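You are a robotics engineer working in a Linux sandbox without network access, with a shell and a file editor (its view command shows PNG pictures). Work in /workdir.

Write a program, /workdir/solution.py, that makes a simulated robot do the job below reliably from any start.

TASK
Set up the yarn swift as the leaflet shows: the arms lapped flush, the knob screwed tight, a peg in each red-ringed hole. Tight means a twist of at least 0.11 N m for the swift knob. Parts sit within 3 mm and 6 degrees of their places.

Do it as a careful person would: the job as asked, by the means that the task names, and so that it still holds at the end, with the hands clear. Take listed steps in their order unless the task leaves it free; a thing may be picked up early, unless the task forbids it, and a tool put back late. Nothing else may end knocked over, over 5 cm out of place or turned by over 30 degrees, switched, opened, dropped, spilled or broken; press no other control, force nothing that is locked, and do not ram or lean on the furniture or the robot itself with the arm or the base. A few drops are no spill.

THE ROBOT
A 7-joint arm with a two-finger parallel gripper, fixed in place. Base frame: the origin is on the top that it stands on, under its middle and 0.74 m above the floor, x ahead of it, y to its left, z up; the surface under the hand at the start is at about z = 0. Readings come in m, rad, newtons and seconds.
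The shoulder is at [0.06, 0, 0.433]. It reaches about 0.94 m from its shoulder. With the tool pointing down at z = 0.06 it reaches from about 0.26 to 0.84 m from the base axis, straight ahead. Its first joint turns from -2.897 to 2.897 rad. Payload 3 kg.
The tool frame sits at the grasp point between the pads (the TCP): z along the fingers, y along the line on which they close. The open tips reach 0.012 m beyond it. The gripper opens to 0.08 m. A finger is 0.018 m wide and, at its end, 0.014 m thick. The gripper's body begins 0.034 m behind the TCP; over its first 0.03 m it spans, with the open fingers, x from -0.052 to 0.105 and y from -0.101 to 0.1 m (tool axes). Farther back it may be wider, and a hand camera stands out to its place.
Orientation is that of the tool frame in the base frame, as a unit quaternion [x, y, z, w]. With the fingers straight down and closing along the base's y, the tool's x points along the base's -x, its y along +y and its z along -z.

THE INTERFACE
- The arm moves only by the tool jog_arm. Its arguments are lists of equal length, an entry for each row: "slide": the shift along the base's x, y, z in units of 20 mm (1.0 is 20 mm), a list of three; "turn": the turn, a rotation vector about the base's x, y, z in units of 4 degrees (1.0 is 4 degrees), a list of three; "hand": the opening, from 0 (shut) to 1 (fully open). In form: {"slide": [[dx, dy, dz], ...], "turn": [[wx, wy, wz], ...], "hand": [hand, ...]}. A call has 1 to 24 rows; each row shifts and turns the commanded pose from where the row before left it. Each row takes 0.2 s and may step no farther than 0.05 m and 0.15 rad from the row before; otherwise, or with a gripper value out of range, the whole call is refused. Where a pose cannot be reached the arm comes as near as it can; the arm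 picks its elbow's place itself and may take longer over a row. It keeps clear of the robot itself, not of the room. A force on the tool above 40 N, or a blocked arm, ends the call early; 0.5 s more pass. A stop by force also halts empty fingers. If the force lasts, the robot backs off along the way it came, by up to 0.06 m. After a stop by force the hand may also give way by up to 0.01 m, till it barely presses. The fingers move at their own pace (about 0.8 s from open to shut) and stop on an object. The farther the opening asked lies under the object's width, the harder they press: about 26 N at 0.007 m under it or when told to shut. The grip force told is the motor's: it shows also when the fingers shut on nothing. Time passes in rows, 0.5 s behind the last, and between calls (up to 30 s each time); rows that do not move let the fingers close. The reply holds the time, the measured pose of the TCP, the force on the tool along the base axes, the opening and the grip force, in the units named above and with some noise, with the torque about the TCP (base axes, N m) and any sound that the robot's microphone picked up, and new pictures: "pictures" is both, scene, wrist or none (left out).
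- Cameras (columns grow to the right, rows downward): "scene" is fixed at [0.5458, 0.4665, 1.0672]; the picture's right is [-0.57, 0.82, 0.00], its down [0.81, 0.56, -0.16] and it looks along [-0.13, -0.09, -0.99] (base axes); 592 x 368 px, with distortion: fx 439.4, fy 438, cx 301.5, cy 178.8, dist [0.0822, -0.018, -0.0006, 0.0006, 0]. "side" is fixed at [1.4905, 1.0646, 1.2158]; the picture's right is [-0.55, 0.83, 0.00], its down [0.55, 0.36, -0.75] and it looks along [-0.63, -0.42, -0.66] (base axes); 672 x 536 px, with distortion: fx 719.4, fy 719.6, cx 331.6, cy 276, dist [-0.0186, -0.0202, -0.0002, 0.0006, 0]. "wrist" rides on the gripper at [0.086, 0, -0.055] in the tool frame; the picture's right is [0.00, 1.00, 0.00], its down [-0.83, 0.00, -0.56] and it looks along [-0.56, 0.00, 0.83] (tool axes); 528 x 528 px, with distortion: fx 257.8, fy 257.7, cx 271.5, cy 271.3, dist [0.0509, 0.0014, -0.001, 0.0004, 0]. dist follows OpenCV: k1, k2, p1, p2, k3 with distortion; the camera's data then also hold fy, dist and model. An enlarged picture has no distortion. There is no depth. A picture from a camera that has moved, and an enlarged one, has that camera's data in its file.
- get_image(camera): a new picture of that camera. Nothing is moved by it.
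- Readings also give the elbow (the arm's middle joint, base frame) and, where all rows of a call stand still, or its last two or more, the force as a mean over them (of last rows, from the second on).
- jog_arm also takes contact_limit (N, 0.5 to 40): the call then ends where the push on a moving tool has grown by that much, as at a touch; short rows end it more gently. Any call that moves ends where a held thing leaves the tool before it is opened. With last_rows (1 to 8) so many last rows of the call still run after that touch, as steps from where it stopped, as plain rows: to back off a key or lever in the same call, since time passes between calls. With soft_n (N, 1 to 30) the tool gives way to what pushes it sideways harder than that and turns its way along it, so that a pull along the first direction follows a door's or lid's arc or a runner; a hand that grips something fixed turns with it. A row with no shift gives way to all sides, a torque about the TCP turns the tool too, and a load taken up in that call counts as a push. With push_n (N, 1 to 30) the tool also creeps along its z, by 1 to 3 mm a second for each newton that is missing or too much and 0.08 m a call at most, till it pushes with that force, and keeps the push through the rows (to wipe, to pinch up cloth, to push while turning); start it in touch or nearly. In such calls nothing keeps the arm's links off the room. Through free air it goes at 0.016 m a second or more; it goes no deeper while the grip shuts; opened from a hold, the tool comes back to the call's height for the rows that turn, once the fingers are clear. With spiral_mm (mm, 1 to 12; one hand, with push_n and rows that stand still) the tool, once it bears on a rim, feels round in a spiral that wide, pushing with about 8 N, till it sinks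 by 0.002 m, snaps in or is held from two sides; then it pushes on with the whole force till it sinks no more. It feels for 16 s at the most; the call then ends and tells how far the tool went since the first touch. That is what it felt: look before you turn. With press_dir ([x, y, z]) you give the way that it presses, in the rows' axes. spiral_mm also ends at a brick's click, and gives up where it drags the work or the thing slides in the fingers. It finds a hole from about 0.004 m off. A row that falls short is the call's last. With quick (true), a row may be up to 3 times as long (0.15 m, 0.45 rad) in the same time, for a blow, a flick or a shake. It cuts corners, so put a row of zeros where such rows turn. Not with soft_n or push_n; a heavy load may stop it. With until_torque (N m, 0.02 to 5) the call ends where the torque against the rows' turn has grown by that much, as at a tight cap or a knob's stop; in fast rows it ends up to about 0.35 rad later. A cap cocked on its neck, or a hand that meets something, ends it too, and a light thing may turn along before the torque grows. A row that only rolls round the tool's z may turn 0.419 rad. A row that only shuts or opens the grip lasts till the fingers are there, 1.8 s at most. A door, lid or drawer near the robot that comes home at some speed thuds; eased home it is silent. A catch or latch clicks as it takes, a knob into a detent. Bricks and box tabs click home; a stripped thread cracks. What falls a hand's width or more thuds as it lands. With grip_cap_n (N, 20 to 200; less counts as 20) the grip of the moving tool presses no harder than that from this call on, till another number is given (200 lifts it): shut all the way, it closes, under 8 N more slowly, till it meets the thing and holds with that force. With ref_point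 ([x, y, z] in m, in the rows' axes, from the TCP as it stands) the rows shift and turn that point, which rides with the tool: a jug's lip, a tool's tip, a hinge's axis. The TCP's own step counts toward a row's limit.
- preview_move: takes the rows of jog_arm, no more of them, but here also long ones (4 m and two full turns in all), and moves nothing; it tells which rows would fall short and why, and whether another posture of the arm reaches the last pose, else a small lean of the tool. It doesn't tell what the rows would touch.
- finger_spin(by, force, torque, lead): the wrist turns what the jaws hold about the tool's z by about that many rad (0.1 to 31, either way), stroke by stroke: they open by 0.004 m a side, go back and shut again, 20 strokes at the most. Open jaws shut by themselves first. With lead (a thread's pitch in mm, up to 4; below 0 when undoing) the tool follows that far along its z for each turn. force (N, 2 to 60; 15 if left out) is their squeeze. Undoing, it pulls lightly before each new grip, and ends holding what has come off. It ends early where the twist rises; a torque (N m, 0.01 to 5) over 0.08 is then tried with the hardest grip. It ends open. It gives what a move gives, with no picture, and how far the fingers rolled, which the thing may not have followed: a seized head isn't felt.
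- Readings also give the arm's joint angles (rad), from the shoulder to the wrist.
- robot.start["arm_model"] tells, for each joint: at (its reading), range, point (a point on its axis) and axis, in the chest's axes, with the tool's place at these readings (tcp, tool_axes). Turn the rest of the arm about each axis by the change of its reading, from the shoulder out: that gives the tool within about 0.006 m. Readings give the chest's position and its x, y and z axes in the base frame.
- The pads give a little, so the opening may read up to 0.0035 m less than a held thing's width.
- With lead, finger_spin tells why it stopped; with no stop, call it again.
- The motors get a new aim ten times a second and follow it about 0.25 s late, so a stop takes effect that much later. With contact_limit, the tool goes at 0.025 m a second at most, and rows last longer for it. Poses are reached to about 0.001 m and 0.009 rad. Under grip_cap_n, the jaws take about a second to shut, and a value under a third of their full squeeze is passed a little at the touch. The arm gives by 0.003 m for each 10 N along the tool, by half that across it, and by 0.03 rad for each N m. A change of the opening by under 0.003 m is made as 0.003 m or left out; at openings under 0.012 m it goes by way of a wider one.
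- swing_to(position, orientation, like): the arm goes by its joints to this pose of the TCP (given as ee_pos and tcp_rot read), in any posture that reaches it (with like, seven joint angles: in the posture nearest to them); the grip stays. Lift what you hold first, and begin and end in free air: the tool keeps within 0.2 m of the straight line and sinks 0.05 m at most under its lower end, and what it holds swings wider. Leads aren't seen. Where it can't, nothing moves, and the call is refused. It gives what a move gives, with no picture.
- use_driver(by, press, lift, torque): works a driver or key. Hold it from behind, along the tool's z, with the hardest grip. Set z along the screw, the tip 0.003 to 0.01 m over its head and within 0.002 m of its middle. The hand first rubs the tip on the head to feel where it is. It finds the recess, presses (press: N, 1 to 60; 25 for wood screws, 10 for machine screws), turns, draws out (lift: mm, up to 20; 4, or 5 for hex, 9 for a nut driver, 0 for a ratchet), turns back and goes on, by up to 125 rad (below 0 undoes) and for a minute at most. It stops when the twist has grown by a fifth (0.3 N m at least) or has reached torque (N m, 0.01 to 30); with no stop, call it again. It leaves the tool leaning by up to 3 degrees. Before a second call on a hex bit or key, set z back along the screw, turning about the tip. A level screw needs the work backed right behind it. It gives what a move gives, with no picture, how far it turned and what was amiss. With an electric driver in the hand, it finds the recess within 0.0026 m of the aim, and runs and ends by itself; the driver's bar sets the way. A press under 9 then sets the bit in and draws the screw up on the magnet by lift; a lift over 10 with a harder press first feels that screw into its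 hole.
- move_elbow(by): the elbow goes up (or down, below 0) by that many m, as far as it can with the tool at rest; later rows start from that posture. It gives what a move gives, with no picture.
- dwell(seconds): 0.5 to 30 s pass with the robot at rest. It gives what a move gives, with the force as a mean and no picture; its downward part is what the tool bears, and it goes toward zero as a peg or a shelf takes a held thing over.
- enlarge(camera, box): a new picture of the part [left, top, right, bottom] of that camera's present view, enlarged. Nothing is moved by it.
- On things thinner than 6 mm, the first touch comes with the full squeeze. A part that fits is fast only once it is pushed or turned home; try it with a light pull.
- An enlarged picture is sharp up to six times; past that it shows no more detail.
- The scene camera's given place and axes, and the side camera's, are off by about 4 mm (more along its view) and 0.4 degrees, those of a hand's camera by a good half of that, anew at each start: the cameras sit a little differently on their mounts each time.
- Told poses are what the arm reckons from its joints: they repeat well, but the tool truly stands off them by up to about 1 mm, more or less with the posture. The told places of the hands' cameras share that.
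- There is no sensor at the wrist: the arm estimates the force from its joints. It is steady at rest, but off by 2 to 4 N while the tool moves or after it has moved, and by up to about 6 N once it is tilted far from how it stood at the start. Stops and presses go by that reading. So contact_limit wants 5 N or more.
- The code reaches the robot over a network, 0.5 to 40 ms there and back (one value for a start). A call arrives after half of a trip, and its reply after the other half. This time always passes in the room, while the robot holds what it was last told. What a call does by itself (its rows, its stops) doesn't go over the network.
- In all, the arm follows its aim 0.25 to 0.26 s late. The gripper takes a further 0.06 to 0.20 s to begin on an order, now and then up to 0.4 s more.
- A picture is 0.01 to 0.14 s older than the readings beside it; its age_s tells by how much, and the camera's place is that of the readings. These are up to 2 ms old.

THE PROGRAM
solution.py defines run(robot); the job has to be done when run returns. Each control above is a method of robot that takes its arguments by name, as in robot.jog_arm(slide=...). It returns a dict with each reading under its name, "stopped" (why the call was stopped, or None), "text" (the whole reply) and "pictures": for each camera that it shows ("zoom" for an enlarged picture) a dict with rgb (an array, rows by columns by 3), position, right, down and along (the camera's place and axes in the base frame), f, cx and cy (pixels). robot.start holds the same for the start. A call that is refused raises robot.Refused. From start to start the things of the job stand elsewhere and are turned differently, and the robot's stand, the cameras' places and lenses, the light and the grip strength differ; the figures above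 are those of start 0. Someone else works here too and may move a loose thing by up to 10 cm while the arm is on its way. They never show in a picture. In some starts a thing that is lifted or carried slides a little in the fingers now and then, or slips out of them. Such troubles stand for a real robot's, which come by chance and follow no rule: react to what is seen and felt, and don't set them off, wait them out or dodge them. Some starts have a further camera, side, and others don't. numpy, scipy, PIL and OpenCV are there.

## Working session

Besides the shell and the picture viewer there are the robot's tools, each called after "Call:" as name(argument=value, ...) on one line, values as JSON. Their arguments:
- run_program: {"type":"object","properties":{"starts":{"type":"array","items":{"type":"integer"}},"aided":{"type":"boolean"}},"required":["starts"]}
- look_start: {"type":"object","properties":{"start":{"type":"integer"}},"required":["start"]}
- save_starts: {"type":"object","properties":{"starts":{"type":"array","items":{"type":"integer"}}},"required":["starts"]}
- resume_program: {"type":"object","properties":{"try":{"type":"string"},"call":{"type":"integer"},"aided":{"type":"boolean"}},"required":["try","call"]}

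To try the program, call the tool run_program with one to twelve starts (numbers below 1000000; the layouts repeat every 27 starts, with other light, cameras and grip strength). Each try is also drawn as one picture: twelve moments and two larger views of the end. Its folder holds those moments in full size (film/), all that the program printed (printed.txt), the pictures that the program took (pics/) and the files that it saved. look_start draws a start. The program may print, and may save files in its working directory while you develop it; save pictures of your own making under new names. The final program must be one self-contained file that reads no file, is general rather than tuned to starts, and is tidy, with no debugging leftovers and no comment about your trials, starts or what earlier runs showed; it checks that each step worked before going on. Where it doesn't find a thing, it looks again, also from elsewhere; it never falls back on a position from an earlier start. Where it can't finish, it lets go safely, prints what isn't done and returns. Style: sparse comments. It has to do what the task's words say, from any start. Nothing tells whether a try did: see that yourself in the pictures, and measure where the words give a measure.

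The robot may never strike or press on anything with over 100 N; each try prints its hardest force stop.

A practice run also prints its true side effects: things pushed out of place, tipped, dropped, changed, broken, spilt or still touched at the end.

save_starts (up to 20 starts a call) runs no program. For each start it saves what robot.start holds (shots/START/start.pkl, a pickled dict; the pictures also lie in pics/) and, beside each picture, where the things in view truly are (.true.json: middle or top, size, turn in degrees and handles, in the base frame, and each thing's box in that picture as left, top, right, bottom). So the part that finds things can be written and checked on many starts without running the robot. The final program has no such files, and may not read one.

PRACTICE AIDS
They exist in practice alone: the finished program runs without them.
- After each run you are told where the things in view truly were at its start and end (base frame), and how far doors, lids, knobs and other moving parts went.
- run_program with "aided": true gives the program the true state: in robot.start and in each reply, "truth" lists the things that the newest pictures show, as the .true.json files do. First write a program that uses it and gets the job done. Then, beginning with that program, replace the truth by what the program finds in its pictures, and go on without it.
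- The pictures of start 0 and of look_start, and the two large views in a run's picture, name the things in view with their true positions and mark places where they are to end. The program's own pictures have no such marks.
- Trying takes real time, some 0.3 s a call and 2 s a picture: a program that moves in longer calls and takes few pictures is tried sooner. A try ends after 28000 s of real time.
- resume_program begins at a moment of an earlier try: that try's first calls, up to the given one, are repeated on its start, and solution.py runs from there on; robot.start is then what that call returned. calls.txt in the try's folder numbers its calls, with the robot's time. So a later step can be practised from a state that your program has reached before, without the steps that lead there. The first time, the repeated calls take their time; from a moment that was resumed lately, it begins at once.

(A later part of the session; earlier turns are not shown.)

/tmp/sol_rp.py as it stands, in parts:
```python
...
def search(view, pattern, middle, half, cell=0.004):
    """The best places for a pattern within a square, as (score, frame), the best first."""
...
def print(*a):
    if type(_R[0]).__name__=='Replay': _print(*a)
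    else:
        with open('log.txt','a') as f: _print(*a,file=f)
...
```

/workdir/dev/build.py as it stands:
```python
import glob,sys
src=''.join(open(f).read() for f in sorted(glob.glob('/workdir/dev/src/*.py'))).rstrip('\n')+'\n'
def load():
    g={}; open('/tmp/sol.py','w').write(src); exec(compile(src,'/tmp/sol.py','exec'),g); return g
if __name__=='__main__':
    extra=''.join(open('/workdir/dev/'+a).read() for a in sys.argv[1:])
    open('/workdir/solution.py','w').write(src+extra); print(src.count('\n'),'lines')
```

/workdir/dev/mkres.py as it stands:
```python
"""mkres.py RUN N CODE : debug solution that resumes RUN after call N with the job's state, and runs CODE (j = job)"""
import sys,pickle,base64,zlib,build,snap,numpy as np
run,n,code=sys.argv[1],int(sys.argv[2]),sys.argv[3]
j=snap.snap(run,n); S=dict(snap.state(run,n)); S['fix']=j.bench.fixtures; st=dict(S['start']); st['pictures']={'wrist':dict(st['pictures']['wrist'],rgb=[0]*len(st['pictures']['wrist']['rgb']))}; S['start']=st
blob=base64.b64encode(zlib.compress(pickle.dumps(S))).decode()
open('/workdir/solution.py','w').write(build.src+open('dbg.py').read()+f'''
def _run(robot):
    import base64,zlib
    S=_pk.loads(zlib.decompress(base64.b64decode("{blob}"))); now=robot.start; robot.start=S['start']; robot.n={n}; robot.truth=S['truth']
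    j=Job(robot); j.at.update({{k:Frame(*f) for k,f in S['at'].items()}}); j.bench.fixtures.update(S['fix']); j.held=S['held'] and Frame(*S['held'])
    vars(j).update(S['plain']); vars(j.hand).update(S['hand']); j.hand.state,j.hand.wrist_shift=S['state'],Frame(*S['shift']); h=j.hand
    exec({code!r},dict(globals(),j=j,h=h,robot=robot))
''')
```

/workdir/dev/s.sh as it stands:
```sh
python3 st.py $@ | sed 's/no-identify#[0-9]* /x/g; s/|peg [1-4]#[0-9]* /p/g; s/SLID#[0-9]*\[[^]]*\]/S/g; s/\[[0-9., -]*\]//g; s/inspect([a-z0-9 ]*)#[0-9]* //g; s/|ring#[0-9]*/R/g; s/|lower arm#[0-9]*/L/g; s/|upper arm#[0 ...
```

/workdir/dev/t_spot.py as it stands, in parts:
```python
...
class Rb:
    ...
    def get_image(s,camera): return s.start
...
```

```bash
cd /workdir/dev; sh s.sh 051
```

```text
051_start157 find(rack)#9 R L U S K S ppS w ppcalls 365
051_start158 MOVED(swift foot)#20 find(foot)#44 R L S U S K ppppcalls 387
051_start159 R L S U K ppppcalls 348
051_start160 R L S U spin_cross()#139 drag(upper arm)#139 K MOVED(swift knob)#200 no-locate#202 find(knob)#204 ppppcalls 393
051_start161 R L U S K MOVED(swift foot)#198 ppppcalls 341
051_start162 R L U K ppppcalls 339
051_start163 R L U S K ppppcalls 352
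051_start164 R L U spin_cross()#130 drag(upper arm)#130 K ppppcalls 362
051_start165 R L U S K ppppcalls 346
051_start166 R L S S U spin_cross()#135 drag(upper arm)#135 K ppppcalls 370
051_start167 R no-locate#58 find(ring)#60 L U K ppppcalls 377
051_start168 R L U K ppppcalls 351
```

```bash
cd /workdir/dev; grep -n "finger_spin\|> mount\['peg" ../runs/051_start161/log.txt | head -5 | cut -c1-200; N=$(grep "> mount\['peg" ../runs/051_start161/log.txt | head -1 | sed 's/.*#\([0-9]*\) .*/\1/'); echo N=$N
python3 mkres.py 051_start161 $N "
j.find_swift()
kind=KINDS['knob']; seat=j.on_spindle(KNOB_SEAT)
sq=np.r_[grasps(kind,seat,[0.0])[0,:3],azimuth(seat.p)+.8,0]
h.asked=kind.opening; j.travel(raised(sq,.04)); h.move(sq,step=.008,within=.0005)
def show(tag):
    r=robot.dwell(seconds=1.0); h.state=r; T=robot.get_image(camera='wrist')['truth']
    _print(tag,'yaw %.1f'%np.degrees(h.pose[3]),'Tz',r['torque'][2],[(t['name'][6:],t['yaw'],t['centre'][2]) for t in T if t['name'] in('swift knob','swift foot')])
show('open'); h.grip(0.0); show('shut'); p=h.pose
for k in range(1,9):
    h.jog(np.tile(p-[0,0,0,np.radians(.7*k),0],(2,1))); show(k)
"
```

```text
66:   #196 t333.1 finger_spin [0.4401, 0.3546, 0.0933] F [-2.3, 0.5, -1.4] op 0.0511 None [] 16.755 
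67:   #197 t393.8 finger_spin [0.4398, 0.3544, 0.0892] F [1.6, 0.1, -1.5] op 0.0508 None [] 15.708 
69:   #198 t429.0 finger_spin [0.44, 0.3525, 0.0877] F [-1.5, 0.3, -0.5] op 0.0504 the twist at the wrist rose to the torque asked for [] 4.992 
70:> mount['peg 1', 'peg 2', 'peg 3', 'peg 4'] #201 t433.4
80:> mount['peg 2', 'peg 3', 'peg 4'] #235 t481.5
N=201
```

Call:
resume_program(try="051_start161", call=201, aided=true)

```text
start 161: the program ran to its end; ended at 476 s after 42 calls; force stops 0; side effects: swift knob is still touched; picture: runs/052_start161/film.png
truly, at the start (base frame, m): swift foot middle [0.44, 0.355, 0.041], turned -153.0 degrees; thrust ring middle [0.573, 0.451, 0.005], turned 5.0 degrees; swift arm middle [0.377, 0.151, 0.009], turned 2.0 degrees; swift arm middle [0.32, 0.012, 0.009], turned 169.0 degrees; yarn peg middle [0.35, 0.543, 0.057], turned 90.0 degrees; yarn peg middle [0.35, 0.588, 0.057], turned 90.0 degrees; yarn peg middle [0.35, 0.633, 0.057], turned 90.0 degrees; yarn peg middle [0.35, 0.678, 0.057], turned 90.0 degrees; swift knob middle [0.471, 0.535, 0.014], turned 166.0 degrees
truly, at the end (base frame, m): swift foot middle [0.442, 0.352, 0.041], turned -156.0 degrees; thrust ring middle [0.442, 0.352, 0.045], turned 2.0 degrees; swift arm middle [0.442, 0.353, 0.058], turned -40.0 degrees; swift arm middle [0.442, 0.352, 0.058], turned -130.0 degrees; yarn peg middle [0.35, 0.543, 0.057], turned 90.0 degrees; yarn peg middle [0.35, 0.588, 0.057], turned 90.0 degrees; yarn peg middle [0.35, 0.633, 0.057], turned 90.0 degrees; yarn peg middle [0.35, 0.678, 0.057], turned 90.0 degrees; swift knob middle [0.442, 0.352, 0.082], turned 177.0 degrees; leaflet middle [0.137, 0.441, 0.133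], turned 105.0 degrees
open yaw 88.5 Tz 0.1 [('foot', -156.0, 0.041), ('knob', 177.0, 0.082)]
shut yaw 88.5 Tz 0.08 [('foot', -156.0, 0.041), ('knob', 177.0, 0.082)]
1 yaw 88.2 Tz 0.18 [('foot', -156.0, 0.041), ('knob', 177.0, 0.082)]
2 yaw 87.4 Tz 0.24 [('foot', -156.0, 0.041), ('knob', 177.0, 0.082)]
3 yaw 86.1 Tz 0.24 [('foot', -156.0, 0.041), ('knob', 177.0, 0.082)]
4 yaw 85.7 Tz 0.18 [('foot', -156.0, 0.041), ('knob', 177.0, 0.082)]
5 yaw 85.2 Tz 0.2 [('foot', -156.0, 0.041), ('knob', 177.0, 0.082)]
6 yaw 84.3 Tz 0.19 [('foot', -156.0, 0.041), ('knob', 177.0, 0.082)]
7 yaw 83.4 Tz 0.15 [('foot', -156.0, 0.041), ('knob', 177.0, 0.082)]
8 yaw 83.0 Tz 0.12 [('foot', -156.0, 0.041), ('knob', 177.0, 0.082)]
```

```bash
cd /workdir; cat > solution.py <<'E'
def run(robot):
    def show(tag, r=None):
        T = {t['name']: t for t in robot.get_image(camera='wrist')['truth']}
        k, f = T['swift knob'], T['swift foot']
        print(tag, 'knob-foot', (k['yaw'] - f['yaw']) % 360, 'foot', f['yaw'], 'z', k['centre'][2], r and (r['fingers rolled'], r['stopped'], r['finger_force'], r.get('sound')))
    show('before')
    for torque in (0.04, 0.06, 0.08, 0.11, 0.14, 0.17, 0.2, 0.2, 0.25, 0.3):
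        r = robot.finger_spin(by=8 if torque < 0.05 else 1.5, force=15, torque=torque, lead=1.25)
        show(torque, r)
    print(r['text'][:900])
E
```

```text
(no output)
```

Call:
resume_program(try="051_start161", call=197, aided=true)

```text
start 161: the program ran to its end; ended at 531 s after 21 calls; force stops 0; side effects: none; picture: runs/053_start161/film.png
truly, at the start (base frame, m): swift foot middle [0.44, 0.355, 0.041], turned -153.0 degrees; thrust ring middle [0.573, 0.451, 0.005], turned 5.0 degrees; swift arm middle [0.377, 0.151, 0.009], turned 2.0 degrees; swift arm middle [0.32, 0.012, 0.009], turned 169.0 degrees; yarn peg middle [0.35, 0.543, 0.057], turned 90.0 degrees; yarn peg middle [0.35, 0.588, 0.057], turned 90.0 degrees; yarn peg middle [0.35, 0.633, 0.057], turned 90.0 degrees; yarn peg middle [0.35, 0.678, 0.057], turned 90.0 degrees; swift knob middle [0.471, 0.535, 0.014], turned 166.0 degrees
truly, at the end (base frame, m): swift foot middle [0.44, 0.355, 0.041], turned -159.0 degrees; thrust ring middle [0.44, 0.355, 0.045], turned 0.0 degrees; swift arm middle [0.44, 0.354, 0.058], turned -41.0 degrees; swift arm middle [0.44, 0.354, 0.058], turned -130.0 degrees; yarn peg middle [0.35, 0.543, 0.057], turned 90.0 degrees; yarn peg middle [0.35, 0.588, 0.057], turned 90.0 degrees; yarn peg middle [0.35, 0.633, 0.057], turned 90.0 degrees; yarn peg middle [0.35, 0.678, 0.057], turned 90.0 degrees; swift knob middle [0.44, 0.355, 0.082], turned 173.0 degrees; leaflet middle [0.137, 0.441, 0.133], turned 105.0 degrees
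before knob-foot 279.0 foot -153.0 z 0.083 None
0.04 knob-foot 208.0 foot -153.0 z 0.083 (1.239, 'the twist at the wrist rose to the torque asked for', 0.1, None)
0.06 knob-foot 123.0 foot -153.0 z 0.082 (1.501, None, 0.0, None)
0.08 knob-foot 37.0 foot -153.0 z 0.082 (1.501, None, 0.1, None)
0.11 knob-foot 346.0 foot -153.0 z 0.082 (0.733, 'the twist at the wrist rose to the torque asked for', 0.1, None)
0.14 knob-foot 340.0 foot -153.0 z 0.082 (0.035, 'the twist at the wrist rose to the torque asked for', 0.0, None)
0.17 knob-foot 334.0 foot -153.0 z 0.082 (0.035, 'the twist at the wrist rose to the torque asked for', 0.2, None)
0.2 knob-foot 332.0 foot -154.0 z 0.082 (0.035, 'the twist at the wrist rose to the torque asked for', 0.1, None)
0.2 knob-foot 333.0 foot -156.0 z 0.082 (0.035, 'the twist at the wrist rose to the torque asked for', 0.0, None)
0.25 knob-foot 332.0 foot -158.0 z 0.082 (0.017, 'the twist at the wrist rose to the torque asked for', 0.1, None)
0.3 knob-foot 332.0 foot -159.0 z 0.082 (0.017, 'the twist at the wrist rose to the torque asked for', 0.1, None)
t: 531.1
ee_pos: [0.4387, 0.3556, 0.0867]
tcp_rot: [0.456, 0.89, 0.0, 0.0]
wrist_force: [0.0, -2.0, -0.9]
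mean force: [-0.07, -2.18, -1.01]
torque: [0.37, -0.11, 0.0]
opening: 0.0497
finger_force: 0.1
joint angles: [0.983, 0.635, -0.176, 2.241, 0.37, 0.291, 1.433]
elbow: [0.2119, 0.2019, 0.639]
chest position: [-0.0001, 0.0, 0.4331]
chest axes: [[1.0, 0.0, 0.0], [0.0, 1.0, 0.0], [0.0, 0.0, 1.0]]
fingers rolled: 0.017
strokes: 2
stopped: the twist at the wrist rose to the torque asked for
```

```bash
cd /workdir/dev; cat > q.py <<'E'
import glob,re,numpy as np
out=[]
for d in sorted(glob.glob('/workdir/runs/0*_start*')):
    r=d.split('/')[-1]
    if int(r[:3])<30: continue
    try: T=open(d+'/log.txt').read().split('\n')
    except Exception: continue
    S=[re.search(r"finger_spin \[(.*?)\].*op \S+ (.*) \[\] (\S+)",l) for l in T if ' finger_spin ' in l]
    S=[m for m in S if m]
    if S and 'asked' in S[-1][2]: out.append((round(sum(float(m[3]) for m in S),2),len(S),float(S[-1][1].split(',')[2]),r))
out.sort(); print(len(out),np.percentile([o[0] for o in out],[0,5,25,50,75,95,100]).round(2)); print(out[:8]); print(out[-5:])
E
python3 q.py
```

```text
114 [36.76 37.28 37.38 37.54 37.61 37.82 38.17]
[(36.76, 3, 0.0879, '039_start104'), (36.91, 3, 0.0888, '040_start112'), (37.09, 3, 0.0893, '034_start10'), (37.26, 3, 0.0878, '040_start118'), (37.26, 3, 0.0883, '045_start129'), (37.28, 3, 0.0853, '037_start26'), (37.28, 3, 0.0868, '039_start105'), (37.32, 3, 0.0912, '034_start13')]
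[(37.82, 3, 0.0896, '050_start151'), (37.87, 3, 0.0908, '045_start126'), (37.96, 3, 0.0858, '035_start21'), (37.99, 3, 0.0901, '035_start23'), (38.17, 3, 0.0908, '045_start124')]
```

```bash
cd /workdir; grep " finger_spin " runs/039_start104/log.txt runs/040_start112/log.txt | cut -c1-170; sed -i 's/for torque in (0.04.*/for torque in (0.11, 0.2, 0.2):/; /r\[.text.\]/d' solution.py; cat solution.py
```

```text
runs/039_start104/log.txt:   #204 t339.9 finger_spin [0.2331, 0.4566, 0.0922] F [1.5, -0.8, -0.3] op 0.0517 None [] 18.675 
runs/039_start104/log.txt:   #205 t404.2 finger_spin [0.2329, 0.4571, 0.0888] F [0.3, 0.4, -1.9] op 0.0505 None [] 15.708 
runs/039_start104/log.txt:   #206 t430.6 finger_spin [0.2335, 0.4568, 0.0879] F [1.2, -0.3, -1.1] op 0.0508 the twist at the wrist rose to the torque asked for [] 2.374 
runs/040_start112/log.txt:   #414 t688.5 finger_spin [0.4125, 0.3942, 0.0919] F [-0.1, 0.0, 0.4] op 0.0507 None [] 19.024 
runs/040_start112/log.txt:   #415 t748.6 finger_spin [0.4124, 0.3938, 0.0899] F [-0.3, -0.5, 0.7] op 0.0507 None [] 15.533 
runs/040_start112/log.txt:   #416 t772.7 finger_spin [0.4128, 0.3938, 0.0888] F [0.4, 0.2, 0.0] op 0.0507 the twist at the wrist rose to the torque asked for [] 2.356 
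def run(robot):
    def show(tag, r=None):
        T = {t['name']: t for t in robot.get_image(camera='wrist')['truth']}
        k, f = T['swift knob'], T['swift foot']
        print(tag, 'knob-foot', (k['yaw'] - f['yaw']) % 360, 'foot', f['yaw'], 'z', k['centre'][2], r and (r['fingers rolled'], r['stopped'], r['finger_force'], r.get('sound')))
    show('before')
    for torque in (0.11, 0.2, 0.2):
        r = robot.finger_spin(by=8 if torque < 0.05 else 1.5, force=15, torque=torque, lead=1.25)
        show(torque, r)
```

Call:
resume_program(try="039_start104", call=206, aided=true)

```text
start 104: the program ran to its end; ended at 469 s after 7 calls; force stops 0; side effects: none; picture: runs/054_start104/film.png
truly, at the start (base frame, m): swift foot middle [0.234, 0.457, 0.041], turned 90.0 degrees; thrust ring middle [0.382, 0.328, 0.005], turned -92.0 degrees; swift arm middle [0.3, 0.184, 0.009], turned -162.0 degrees; swift arm middle [0.334, -0.02, 0.009], turned 174.0 degrees; yarn peg middle [0.3, 0.593, 0.057], turned 90.0 degrees; yarn peg middle [0.3, 0.638, 0.057], turned 90.0 degrees; yarn peg middle [0.3, 0.683, 0.057], turned 90.0 degrees; yarn peg middle [0.3, 0.728, 0.057], turned 90.0 degrees; swift knob middle [0.488, 0.718, 0.014], turned -78.0 degrees; leaflet middle [-0.033, 0.434, 0.133], turned 91.0 degrees
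truly, at the end (base frame, m): swift foot middle [0.234, 0.456, 0.041], turned 89.0 degrees; thrust ring middle [0.234, 0.456, 0.045], turned -103.0 degrees; swift arm middle [0.234, 0.456, 0.058], turned -143.0 degrees; swift arm middle [0.234, 0.456, 0.058], turned -53.0 degrees; yarn peg middle [0.3, 0.593, 0.057], turned 90.0 degrees; yarn peg middle [0.3, 0.638, 0.057], turned 90.0 degrees; yarn peg middle [0.3, 0.683, 0.057], turned 90.0 degrees; yarn peg middle [0.3, 0.728, 0.057], turned 90.0 degrees; swift knob middle [0.234, 0.456, 0.082], turned -62.0 degrees; leaflet middle [-0.033, 0.434, 0.133], turned 91.0 degrees
before knob-foot 210.0 foot 89.0 z 0.082 None
0.11 knob-foot 210.0 foot 89.0 z 0.082 (0.0, 'the twist at the wrist rose to the torque asked for', 0.0, None)
0.2 knob-foot 209.0 foot 89.0 z 0.082 (0.017, 'the twist at the wrist rose to the torque asked for', 0.1, None)
0.2 knob-foot 209.0 foot 89.0 z 0.082 (0.017, 'the twist at the wrist rose to the torque asked for', 0.1, None)
```

Call:
resume_program(try="040_start112", call=416, aided=true)

```text
start 112: the program ran to its end; ended at 807 s after 7 calls; force stops 0; side effects: none; picture: runs/055_start112/film.png
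truly, at the start (base frame, m): swift foot middle [0.359, 0.358, 0.041], turned -89.0 degrees; thrust ring middle [0.347, 0.195, 0.005], turned -3.0 degrees; swift arm middle [0.63, 0.323, 0.009], turned 63.0 degrees; swift arm middle [0.818, 0.332, 0.009], turned -83.0 degrees; yarn peg middle [0.207, 0.3, 0.057], turned -180.0 degrees; yarn peg middle [0.162, 0.3, 0.057], turned -180.0 degrees; yarn peg middle [0.117, 0.3, 0.057], turned -180.0 degrees; yarn peg middle [0.072, 0.3, 0.057], turned -180.0 degrees; swift knob middle [0.406, 0.501, 0.014], turned -88.0 degrees; leaflet middle [0.46, 0.021, 0.133], turned -180.0 degrees
truly, at the end (base frame, m): swift foot middle [0.412, 0.394, 0.041], turned -90.0 degrees; thrust ring middle [0.412, 0.394, 0.045], turned 34.0 degrees; swift arm middle [0.412, 0.394, 0.058], turned 53.0 degrees; swift arm middle [0.412, 0.395, 0.058], turned -37.0 degrees; yarn peg middle [0.207, 0.3, 0.057], turned -180.0 degrees; yarn peg middle [0.162, 0.3, 0.057], turned -180.0 degrees; yarn peg middle [0.117, 0.3, 0.057], turned -180.0 degrees; yarn peg middle [0.072, 0.3, 0.057], turned -180.0 degrees; swift knob middle [0.412, 0.394, 0.082], turned -131.0 degrees; leaflet middle [0.46, 0.021, 0.133], turned -180.0 degrees
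before knob-foot 318.0 foot -89.0 z 0.082 None
0.11 knob-foot 318.0 foot -89.0 z 0.082 (0.0, 'the twist at the wrist rose to the torque asked for', 0.1, None)
0.2 knob-foot 319.0 foot -90.0 z 0.082 (0.0, 'the twist at the wrist rose to the torque asked for', 0.0, None)
0.2 knob-foot 319.0 foot -90.0 z 0.082 (0.0, 'the twist at the wrist rose to the torque asked for', 0.0, None)
```

```bash
cd /workdir/dev; cp -r src src_v5; python3 build.py; md5sum ../solution.py; grep -c "truth\|_print\|pickle" ../solution.py
```

```text
1779 lines
149352452e7ab759d8f8883d2825d745  ../solution.py
0
```

Call:
run_program(starts=[224,225,226,227,228,229,230,231,232,233,234,235])

```text
start 224: the program ran to its end; ended at 668 s after 352 calls; force stops 0; side effects: none; picture: runs/056_start224/film.png
truly, at the start (base frame, m): swift foot middle [0.414, -0.325, 0.041], turned 50.0 degrees; thrust ring middle [0.222, -0.241, 0.005], turned 48.0 degrees; swift arm middle [0.331, -0.572, 0.009], turned 17.0 degrees; swift arm middle [0.317, -0.696, 0.009], turned 175.0 degrees; yarn peg middle [0.3, -0.107, 0.057], turned 90.0 degrees; yarn peg middle [0.3, -0.062, 0.057], turned 90.0 degrees; yarn peg middle [0.3, -0.017, 0.057], turned 90.0 degrees; yarn peg middle [0.3, 0.028, 0.057], turned 90.0 degrees; swift knob middle [0.252, 0.082, 0.014], turned -42.0 degrees; lantern cane middle [0.455, 0.22, 0.047], turned 90.0 degrees; lantern cane middle [0.417, 0.22, 0.047], turned 90.0 degrees; lantern cane middle [0.379, 0.22, 0.047], turned 90.0 degrees
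truly, at the end (base frame, m): swift foot middle [0.414, -0.325, 0.041], turned 49.0 degrees; thrust ring middle [0.414, -0.325, 0.045], turned 55.0 degrees; swift arm middle [0.413, -0.325, 0.058], turned -7.0 degrees; swift arm middle [0.414, -0.325, 0.058], turned -97.0 degrees; yarn peg middle [0.552, -0.342, 0.1], turned 154.0 degrees; yarn peg middle [0.274, -0.308, 0.1], turned 143.0 degrees; yarn peg middle [0.396, -0.464, 0.1], turned 124.0 degrees; yarn peg middle [0.431, -0.186, 0.1], turned 112.0 degrees; swift knob middle [0.414, -0.325, 0.082], turned -48.0 degrees

start 225: the program ran to its end; ended at 693 s after 378 calls; force stops 0; side effects: none; picture: runs/056_start225/film.png
truly, at the start (base frame, m): 
truly, at the end (base frame, m): swift foot middle [0.482, -0.074, 0.041], turned 93.0 degrees; thrust ring middle [0.482, -0.075, 0.045], turned 71.0 degrees; swift arm middle [0.482, -0.074, 0.058], turned -166.0 degrees; swift arm middle [0.482, -0.074, 0.058], turned -76.0 degrees; yarn peg middle [0.346, -0.108, 0.1], turned 179.0 degrees; yarn peg middle [0.618, -0.039, 0.1], turned -170.0 degrees; yarn peg middle [0.517, -0.21, 0.1], turned 99.0 degrees; yarn peg middle [0.447, 0.062, 0.1], turned -140.0 degrees; swift knob middle [0.482, -0.074, 0.082], turned 163.0 degrees

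start 226: the program ran to its end; ended at 873 s after 505 calls; force stops 0; side effects: none; picture: runs/056_start226/film.png
truly, at the start (base frame, m): 
truly, at the end (base frame, m): swift foot middle [0.384, 0.29, 0.041], turned 173.0 degrees; thrust ring middle [0.385, 0.29, 0.045], turned 47.0 degrees; swift arm middle [0.385, 0.29, 0.058], turned 140.0 degrees; swift arm middle [0.385, 0.29, 0.058], turned -130.0 degrees; yarn peg middle [0.493, 0.201, 0.1], turned 141.0 degrees; yarn peg middle [0.276, 0.379, 0.1], turned 140.0 degrees; yarn peg middle [0.474, 0.397, 0.1], turned 51.0 degrees; yarn peg middle [0.295, 0.182, 0.1], turned -89.0 degrees; swift knob middle [0.384, 0.29, 0.082], turned 17.0 degrees; leaflet middle [0.116, 0.393, 0.133], turned 100.0 degrees
Trying again: a part slipped out of the fingers

start 227: the program ran to its end; ended at 784 s after 433 calls; force stops 0; side effects: none; picture: runs/056_start227/film.png
truly, at the start (base frame, m): swift foot middle [0.364, -0.175, 0.041], turned 112.0 degrees; thrust ring middle [0.67, 0.014, 0.005], turned 3.0 degrees; swift arm middle [0.144, -0.276, 0.009], turned -38.0 degrees; swift arm middle [0.255, -0.273, 0.009], turned 133.0 degrees; yarn peg middle [0.631, 0.136, 0.057], turned 45.0 degrees; yarn peg middle [0.663, 0.168, 0.057], turned 45.0 degrees; yarn peg middle [0.695, 0.2, 0.057], turned 45.0 degrees; yarn peg middle [0.726, 0.232, 0.057], turned 45.0 degrees; swift knob middle [0.816, 0.115, 0.014], turned 17.0 degrees
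truly, at the end (base frame, m): swift foot middle [0.363, -0.174, 0.041], turned 112.0 degrees; thrust ring middle [0.364, -0.174, 0.045], turned 4.0 degrees; swift arm middle [0.363, -0.174, 0.058], turned -45.0 degrees; swift arm middle [0.363, -0.174, 0.058], turned -135.0 degrees; yarn peg middle [0.462, -0.274, 0.1], turned -24.0 degrees; yarn peg middle [0.264, -0.075, 0.1], turned 160.0 degrees; yarn peg middle [0.462, -0.075, 0.1], turned 30.0 degrees; yarn peg middle [0.264, -0.273, 0.1], turned 57.0 degrees; swift knob middle [0.363, -0.174, 0.082], turned 11.0 degrees
Trying again: a part slipped out of the fingers

start 228: the program ran to its end; ended at 661 s after 351 calls; force stops 0; side effects: none; picture: runs/056_start228/film.png
truly, at the start (base frame, m): swift foot middle [0.597, -0.101, 0.041], turned 39.0 degrees; thrust ring middle [0.472, 0.121, 0.005], turned 31.0 degrees; swift arm middle [0.387, -0.144, 0.009], turned 112.0 degrees; swift arm middle [0.227, -0.277, 0.009], turned 149.0 degrees; yarn peg middle [0.631, 0.136, 0.057], turned 45.0 degrees; yarn peg middle [0.663, 0.168, 0.057], turned 45.0 degrees; yarn peg middle [0.695, 0.2, 0.057], turned 45.0 degrees; yarn peg middle [0.726, 0.232, 0.057], turned 45.0 degrees; swift knob middle [0.776, 0.096, 0.014], turned -151.0 degrees; leaflet middle [0.309, 0.248, 0.133], turned 56.0 degrees
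truly, at the end (base frame, m): swift foot middle [0.596, -0.101, 0.041], turned 39.0 degrees; thrust ring middle [0.597, -0.101, 0.045], turned 40.0 degrees; swift arm middle [0.596, -0.102, 0.058], turned 112.0 degrees; swift arm middle [0.596, -0.102, 0.058], turned -158.0 degrees; yarn peg middle [0.65, -0.231, 0.1], turned 120.0 degrees; yarn peg middle [0.543, 0.027, 0.1], turned 107.0 degrees; yarn peg middle [0.726, -0.048, 0.1], turned 17.0 degrees; yarn peg middle [0.467, -0.155, 0.1], turned 47.0 degrees; swift knob middle [0.596, -0.101, 0.082], turned -159.0 degrees

start 229: the program ran to its end; ended at 762 s after 414 calls; force stops 0; side effects: none; picture: runs/056_start229/film.png
truly, at the start (base frame, m): swift foot middle [0.439, -0.394, 0.041], turned 131.0 degrees; thrust ring middle [0.282, -0.1, 0.005], turned -110.0 degrees; swift arm middle [0.38, -0.657, 0.009], turned -16.0 degrees; swift arm middle [0.273, -0.797, 0.009], turned -176.0 degrees; yarn peg middle [0.35, -0.257, 0.057], turned 90.0 degrees; yarn peg middle [0.35, -0.212, 0.057], turned 90.0 degrees; yarn peg middle [0.35, -0.167, 0.057], turned 90.0 degrees; yarn peg middle [0.35, -0.122, 0.057], turned 90.0 degrees; swift knob middle [0.469, -0.091, 0.014], turned -160.0 degrees; leaflet middle [0.054, -0.455, 0.133], turned 90.0 degrees
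truly, at the end (base frame, m): swift foot middle [0.438, -0.394, 0.041], turned 131.0 degrees; thrust ring middle [0.439, -0.394, 0.045], turned -100.0 degrees; swift arm middle [0.438, -0.393, 0.058], turned -111.0 degrees; swift arm middle [0.438, -0.393, 0.058], turned -22.0 degrees; yarn peg middle [0.387, -0.524, 0.1], turned 68.0 degrees; yarn peg middle [0.489, -0.263, 0.1], turned 68.0 degrees; yarn peg middle [0.568, -0.445, 0.1], turned 175.0 degrees; yarn peg middle [0.308, -0.341, 0.1], turned -22.0 degrees; swift knob middle [0.438, -0.394, 0.082], turned -167.0 degrees; leaflet middle [0.054, -0.455, 0.133], turned 90.0 degrees

start 230: the program ran to its end; ended at 685 s after 377 calls; force stops 0; side effects: none; picture: runs/056_start230/film.png
truly, at the start (base frame, m): swift foot middle [0.268, 0.365, 0.041], turned -158.0 degrees; thrust ring middle [0.409, 0.386, 0.005], turned 68.0 degrees; swift arm middle [0.297, 0.171, 0.009], turned -171.0 degrees; swift arm middle [0.317, 0.042, 0.009], turned -174.0 degrees; yarn peg middle [0.3, 0.593, 0.057], turned 90.0 degrees; yarn peg middle [0.3, 0.638, 0.057], turned 90.0 degrees; yarn peg middle [0.3, 0.683, 0.057], turned 90.0 degrees; yarn peg middle [0.3, 0.728, 0.057], turned 90.0 degrees; swift knob middle [0.411, 0.654, 0.014], turned -90.0 degrees; leaflet middle [0.033, 0.456, 0.133], turned 89.0 degrees; potted geranium middle [-0.35, 0.51, 0.11], turned 0.0 degrees
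truly, at the end (base frame, m): swift foot middle [0.267, 0.365, 0.041], turned -160.0 degrees; thrust ring middle [0.267, 0.365, 0.045], turned 77.0 degrees; swift arm middle [0.268, 0.364, 0.058], turned -135.0 degrees; swift arm middle [0.268, 0.364, 0.058], turned 136.0 degrees; yarn peg middle [0.169, 0.265, 0.1], turned -136.0 degrees; yarn peg middle [0.367, 0.463, 0.1], turned 45.0 degrees; yarn peg middle [0.368, 0.266, 0.1], turned 135.0 degrees; yarn peg middle [0.167, 0.462, 0.1], turned -67.0 degrees; swift knob middle [0.267, 0.365, 0.082], turned -96.0 degrees; leaflet middle [0.033, 0.456, 0.133], turned 89.0 degrees

start 231: the program ran to its end; ended at 773 s after 413 calls; force stops 0; side effects: none; picture: runs/056_start231/film.png
truly, at the start (base frame, m): swift foot middle [0.392, 0.361, 0.041], turned -127.0 degrees; thrust ring middle [0.242, 0.419, 0.005], turned 38.0 degrees; swift arm middle [0.644, 0.345, 0.009], turned 109.0 degrees; swift arm middle [0.803, 0.275, 0.009], turned -77.0 degrees; yarn peg middle [0.207, 0.3, 0.057], turned 180.0 degrees; yarn peg middle [0.162, 0.3, 0.057], turned 180.0 degrees; yarn peg middle [0.117, 0.3, 0.057], turned 180.0 degrees; yarn peg middle [0.072, 0.3, 0.057], turned 180.0 degrees; swift knob middle [0.112, 0.382, 0.014], turned -92.0 degrees; leaflet middle [0.457, 0.048, 0.133], turned 180.0 degrees
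truly, at the end (base frame, m): swift foot middle [0.392, 0.361, 0.041], turned -127.0 degrees; thrust ring middle [0.392, 0.361, 0.045], turned 49.0 degrees; swift arm middle [0.393, 0.361, 0.058], turned 53.0 degrees; swift arm middle [0.393, 0.361, 0.058], turned -37.0 degrees; yarn peg middle [0.308, 0.249, 0.1], turned -125.0 degrees; yarn peg middle [0.478, 0.472, 0.1], turned -157.0 degrees; yarn peg middle [0.504, 0.276, 0.1], turned 101.0 degrees; yarn peg middle [0.281, 0.445, 0.1], turned -142.0 degrees; swift knob middle [0.392, 0.361, 0.082], turned -127.0 degrees
Trying again: a part slipped out of the fingers

start 232: the program ran to its end; ended at 703 s after 369 calls; force stops 0; side effects: none; picture: runs/056_start232/film.png
truly, at the start (base frame, m): swift foot middle [0.538, -0.082, 0.041], turned -157.0 degrees; thrust ring middle [0.51, 0.091, 0.005], turned 142.0 degrees; swift arm middle [0.739, -0.226, 0.009], turned -152.0 degrees; swift arm middle [0.774, -0.386, 0.009], turned -129.0 degrees; yarn peg middle [0.43, 0.065, 0.057], turned 135.0 degrees; yarn peg middle [0.398, 0.097, 0.057], turned 135.0 degrees; yarn peg middle [0.366, 0.129, 0.057], turned 135.0 degrees; yarn peg middle [0.334, 0.161, 0.057], turned 135.0 degrees; swift knob middle [0.371, -0.014, 0.014], turned 42.0 degrees; leaflet middle [0.378, -0.318, 0.133], turned 140.0 degrees
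truly, at the end (base frame, m): swift foot middle [0.538, -0.083, 0.041], turned -157.0 degrees; thrust ring middle [0.537, -0.083, 0.045], turned 122.0 degrees; swift arm middle [0.537, -0.083, 0.058], turned -173.0 degrees; swift arm middle [0.538, -0.083, 0.058], turned -83.0 degrees; yarn peg middle [0.399, -0.101, 0.1], turned -178.0 degrees; yarn peg middle [0.676, -0.065, 0.1], turned -167.0 degrees; yarn peg middle [0.555, -0.222, 0.1], turned 93.0 degrees; yarn peg middle [0.52, 0.056, 0.1], turned 132.0 degrees; swift knob middle [0.538, -0.083, 0.082], turned 49.0 degrees

start 233: the program ran to its end; ended at 696 s after 381 calls; force stops 0; side effects: none; picture: runs/056_start233/film.png
truly, at the start (base frame, m): 
truly, at the end (base frame, m): swift foot middle [0.631, -0.003, 0.041], turned -138.0 degrees; thrust ring middle [0.632, -0.002, 0.045], turned 125.0 degrees; swift arm middle [0.631, -0.003, 0.058], turned -157.0 degrees; swift arm middle [0.631, -0.003, 0.058], turned -67.0 degrees; yarn peg middle [0.501, -0.057, 0.1], turned 28.0 degrees; yarn peg middle [0.76, 0.051, 0.1], turned 28.0 degrees; yarn peg middle [0.685, -0.132, 0.1], turned 107.0 degrees; yarn peg middle [0.577, 0.126, 0.1], turned 137.0 degrees; swift knob middle [0.631, -0.003, 0.082], turned 180.0 degrees

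start 234: the program ran to its end; ended at 867 s after 483 calls; force stops 0; side effects: none; picture: runs/056_start234/film.png
truly, at the start (base frame, m): swift foot middle [0.443, 0.384, 0.041], turned -130.0 degrees; thrust ring middle [0.39, 0.195, 0.005], turned -73.0 degrees; swift arm middle [0.675, 0.342, 0.009], turned -73.0 degrees; swift arm middle [0.815, 0.263, 0.009], turned -86.0 degrees; yarn peg middle [0.207, 0.3, 0.057], turned -180.0 degrees; yarn peg middle [0.162, 0.3, 0.057], turned -180.0 degrees; yarn peg middle [0.117, 0.3, 0.057], turned -180.0 degrees; yarn peg middle [0.072, 0.3, 0.057], turned -180.0 degrees; swift knob middle [0.258, 0.391, 0.014], turned 79.0 degrees; leaflet middle [0.436, -0.001, 0.133], turned 171.0 degrees
truly, at the end (base frame, m): swift foot middle [0.378, 0.457, 0.041], turned -132.0 degrees; thrust ring middle [0.377, 0.457, 0.045], turned -43.0 degrees; swift arm middle [0.377, 0.457, 0.058], turned -105.0 degrees; swift arm middle [0.377, 0.457, 0.058], turned -15.0 degrees; yarn peg middle [0.34, 0.322, 0.1], turned 75.0 degrees; yarn peg middle [0.415, 0.592, 0.1], turned -135.0 degrees; yarn peg middle [0.512, 0.42, 0.1], turned 123.0 degrees; yarn peg middle [0.242, 0.494, 0.1], turned 93.0 degrees; swift knob middle [0.378, 0.457, 0.082], turned -155.0 degrees
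Trying again: a part slipped out of the fingers

start 235: the program ran to its end; ended at 708 s after 375 calls; force stops 0; side effects: none; picture: runs/056_start235/film.png
truly, at the start (base frame, m): swift foot middle [0.704, -0.095, 0.041], turned 127.0 degrees; thrust ring middle [0.606, 0.046, 0.005], turned -9.0 degrees; swift arm middle [0.695, -0.307, 0.009], turned -139.0 degrees; swift arm middle [0.822, -0.325, 0.009], turned -135.0 degrees; yarn peg middle [0.43, 0.065, 0.057], turned 135.0 degrees; yarn peg middle [0.398, 0.097, 0.057], turned 135.0 degrees; yarn peg middle [0.366, 0.129, 0.057], turned 135.0 degrees; yarn peg middle [0.334, 0.161, 0.057], turned 135.0 degrees; swift knob middle [0.489, -0.019, 0.014], turned 172.0 degrees; leaflet middle [0.334, -0.201, 0.133], turned 119.0 degrees; potted geranium middle [0.028, -0.453, 0.11], turned 45.0 degrees
truly, at the end (base frame, m): swift foot middle [0.704, -0.095, 0.041], turned 125.0 degrees; thrust ring middle [0.704, -0.095, 0.045], turned -8.0 degrees; swift arm middle [0.703, -0.095, 0.058], turned -157.0 degrees; swift arm middle [0.704, -0.095, 0.058], turned -67.0 degrees; yarn peg middle [0.574, -0.149, 0.1], turned -163.0 degrees; yarn peg middle [0.833, -0.041, 0.1], turned 29.0 degrees; yarn peg middle [0.757, -0.225, 0.1], turned 106.0 degrees; yarn peg middle [0.649, 0.034, 0.1], turned 138.0 degrees; swift knob middle [0.704, -0.095, 0.082], turned 162.0 degrees
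```

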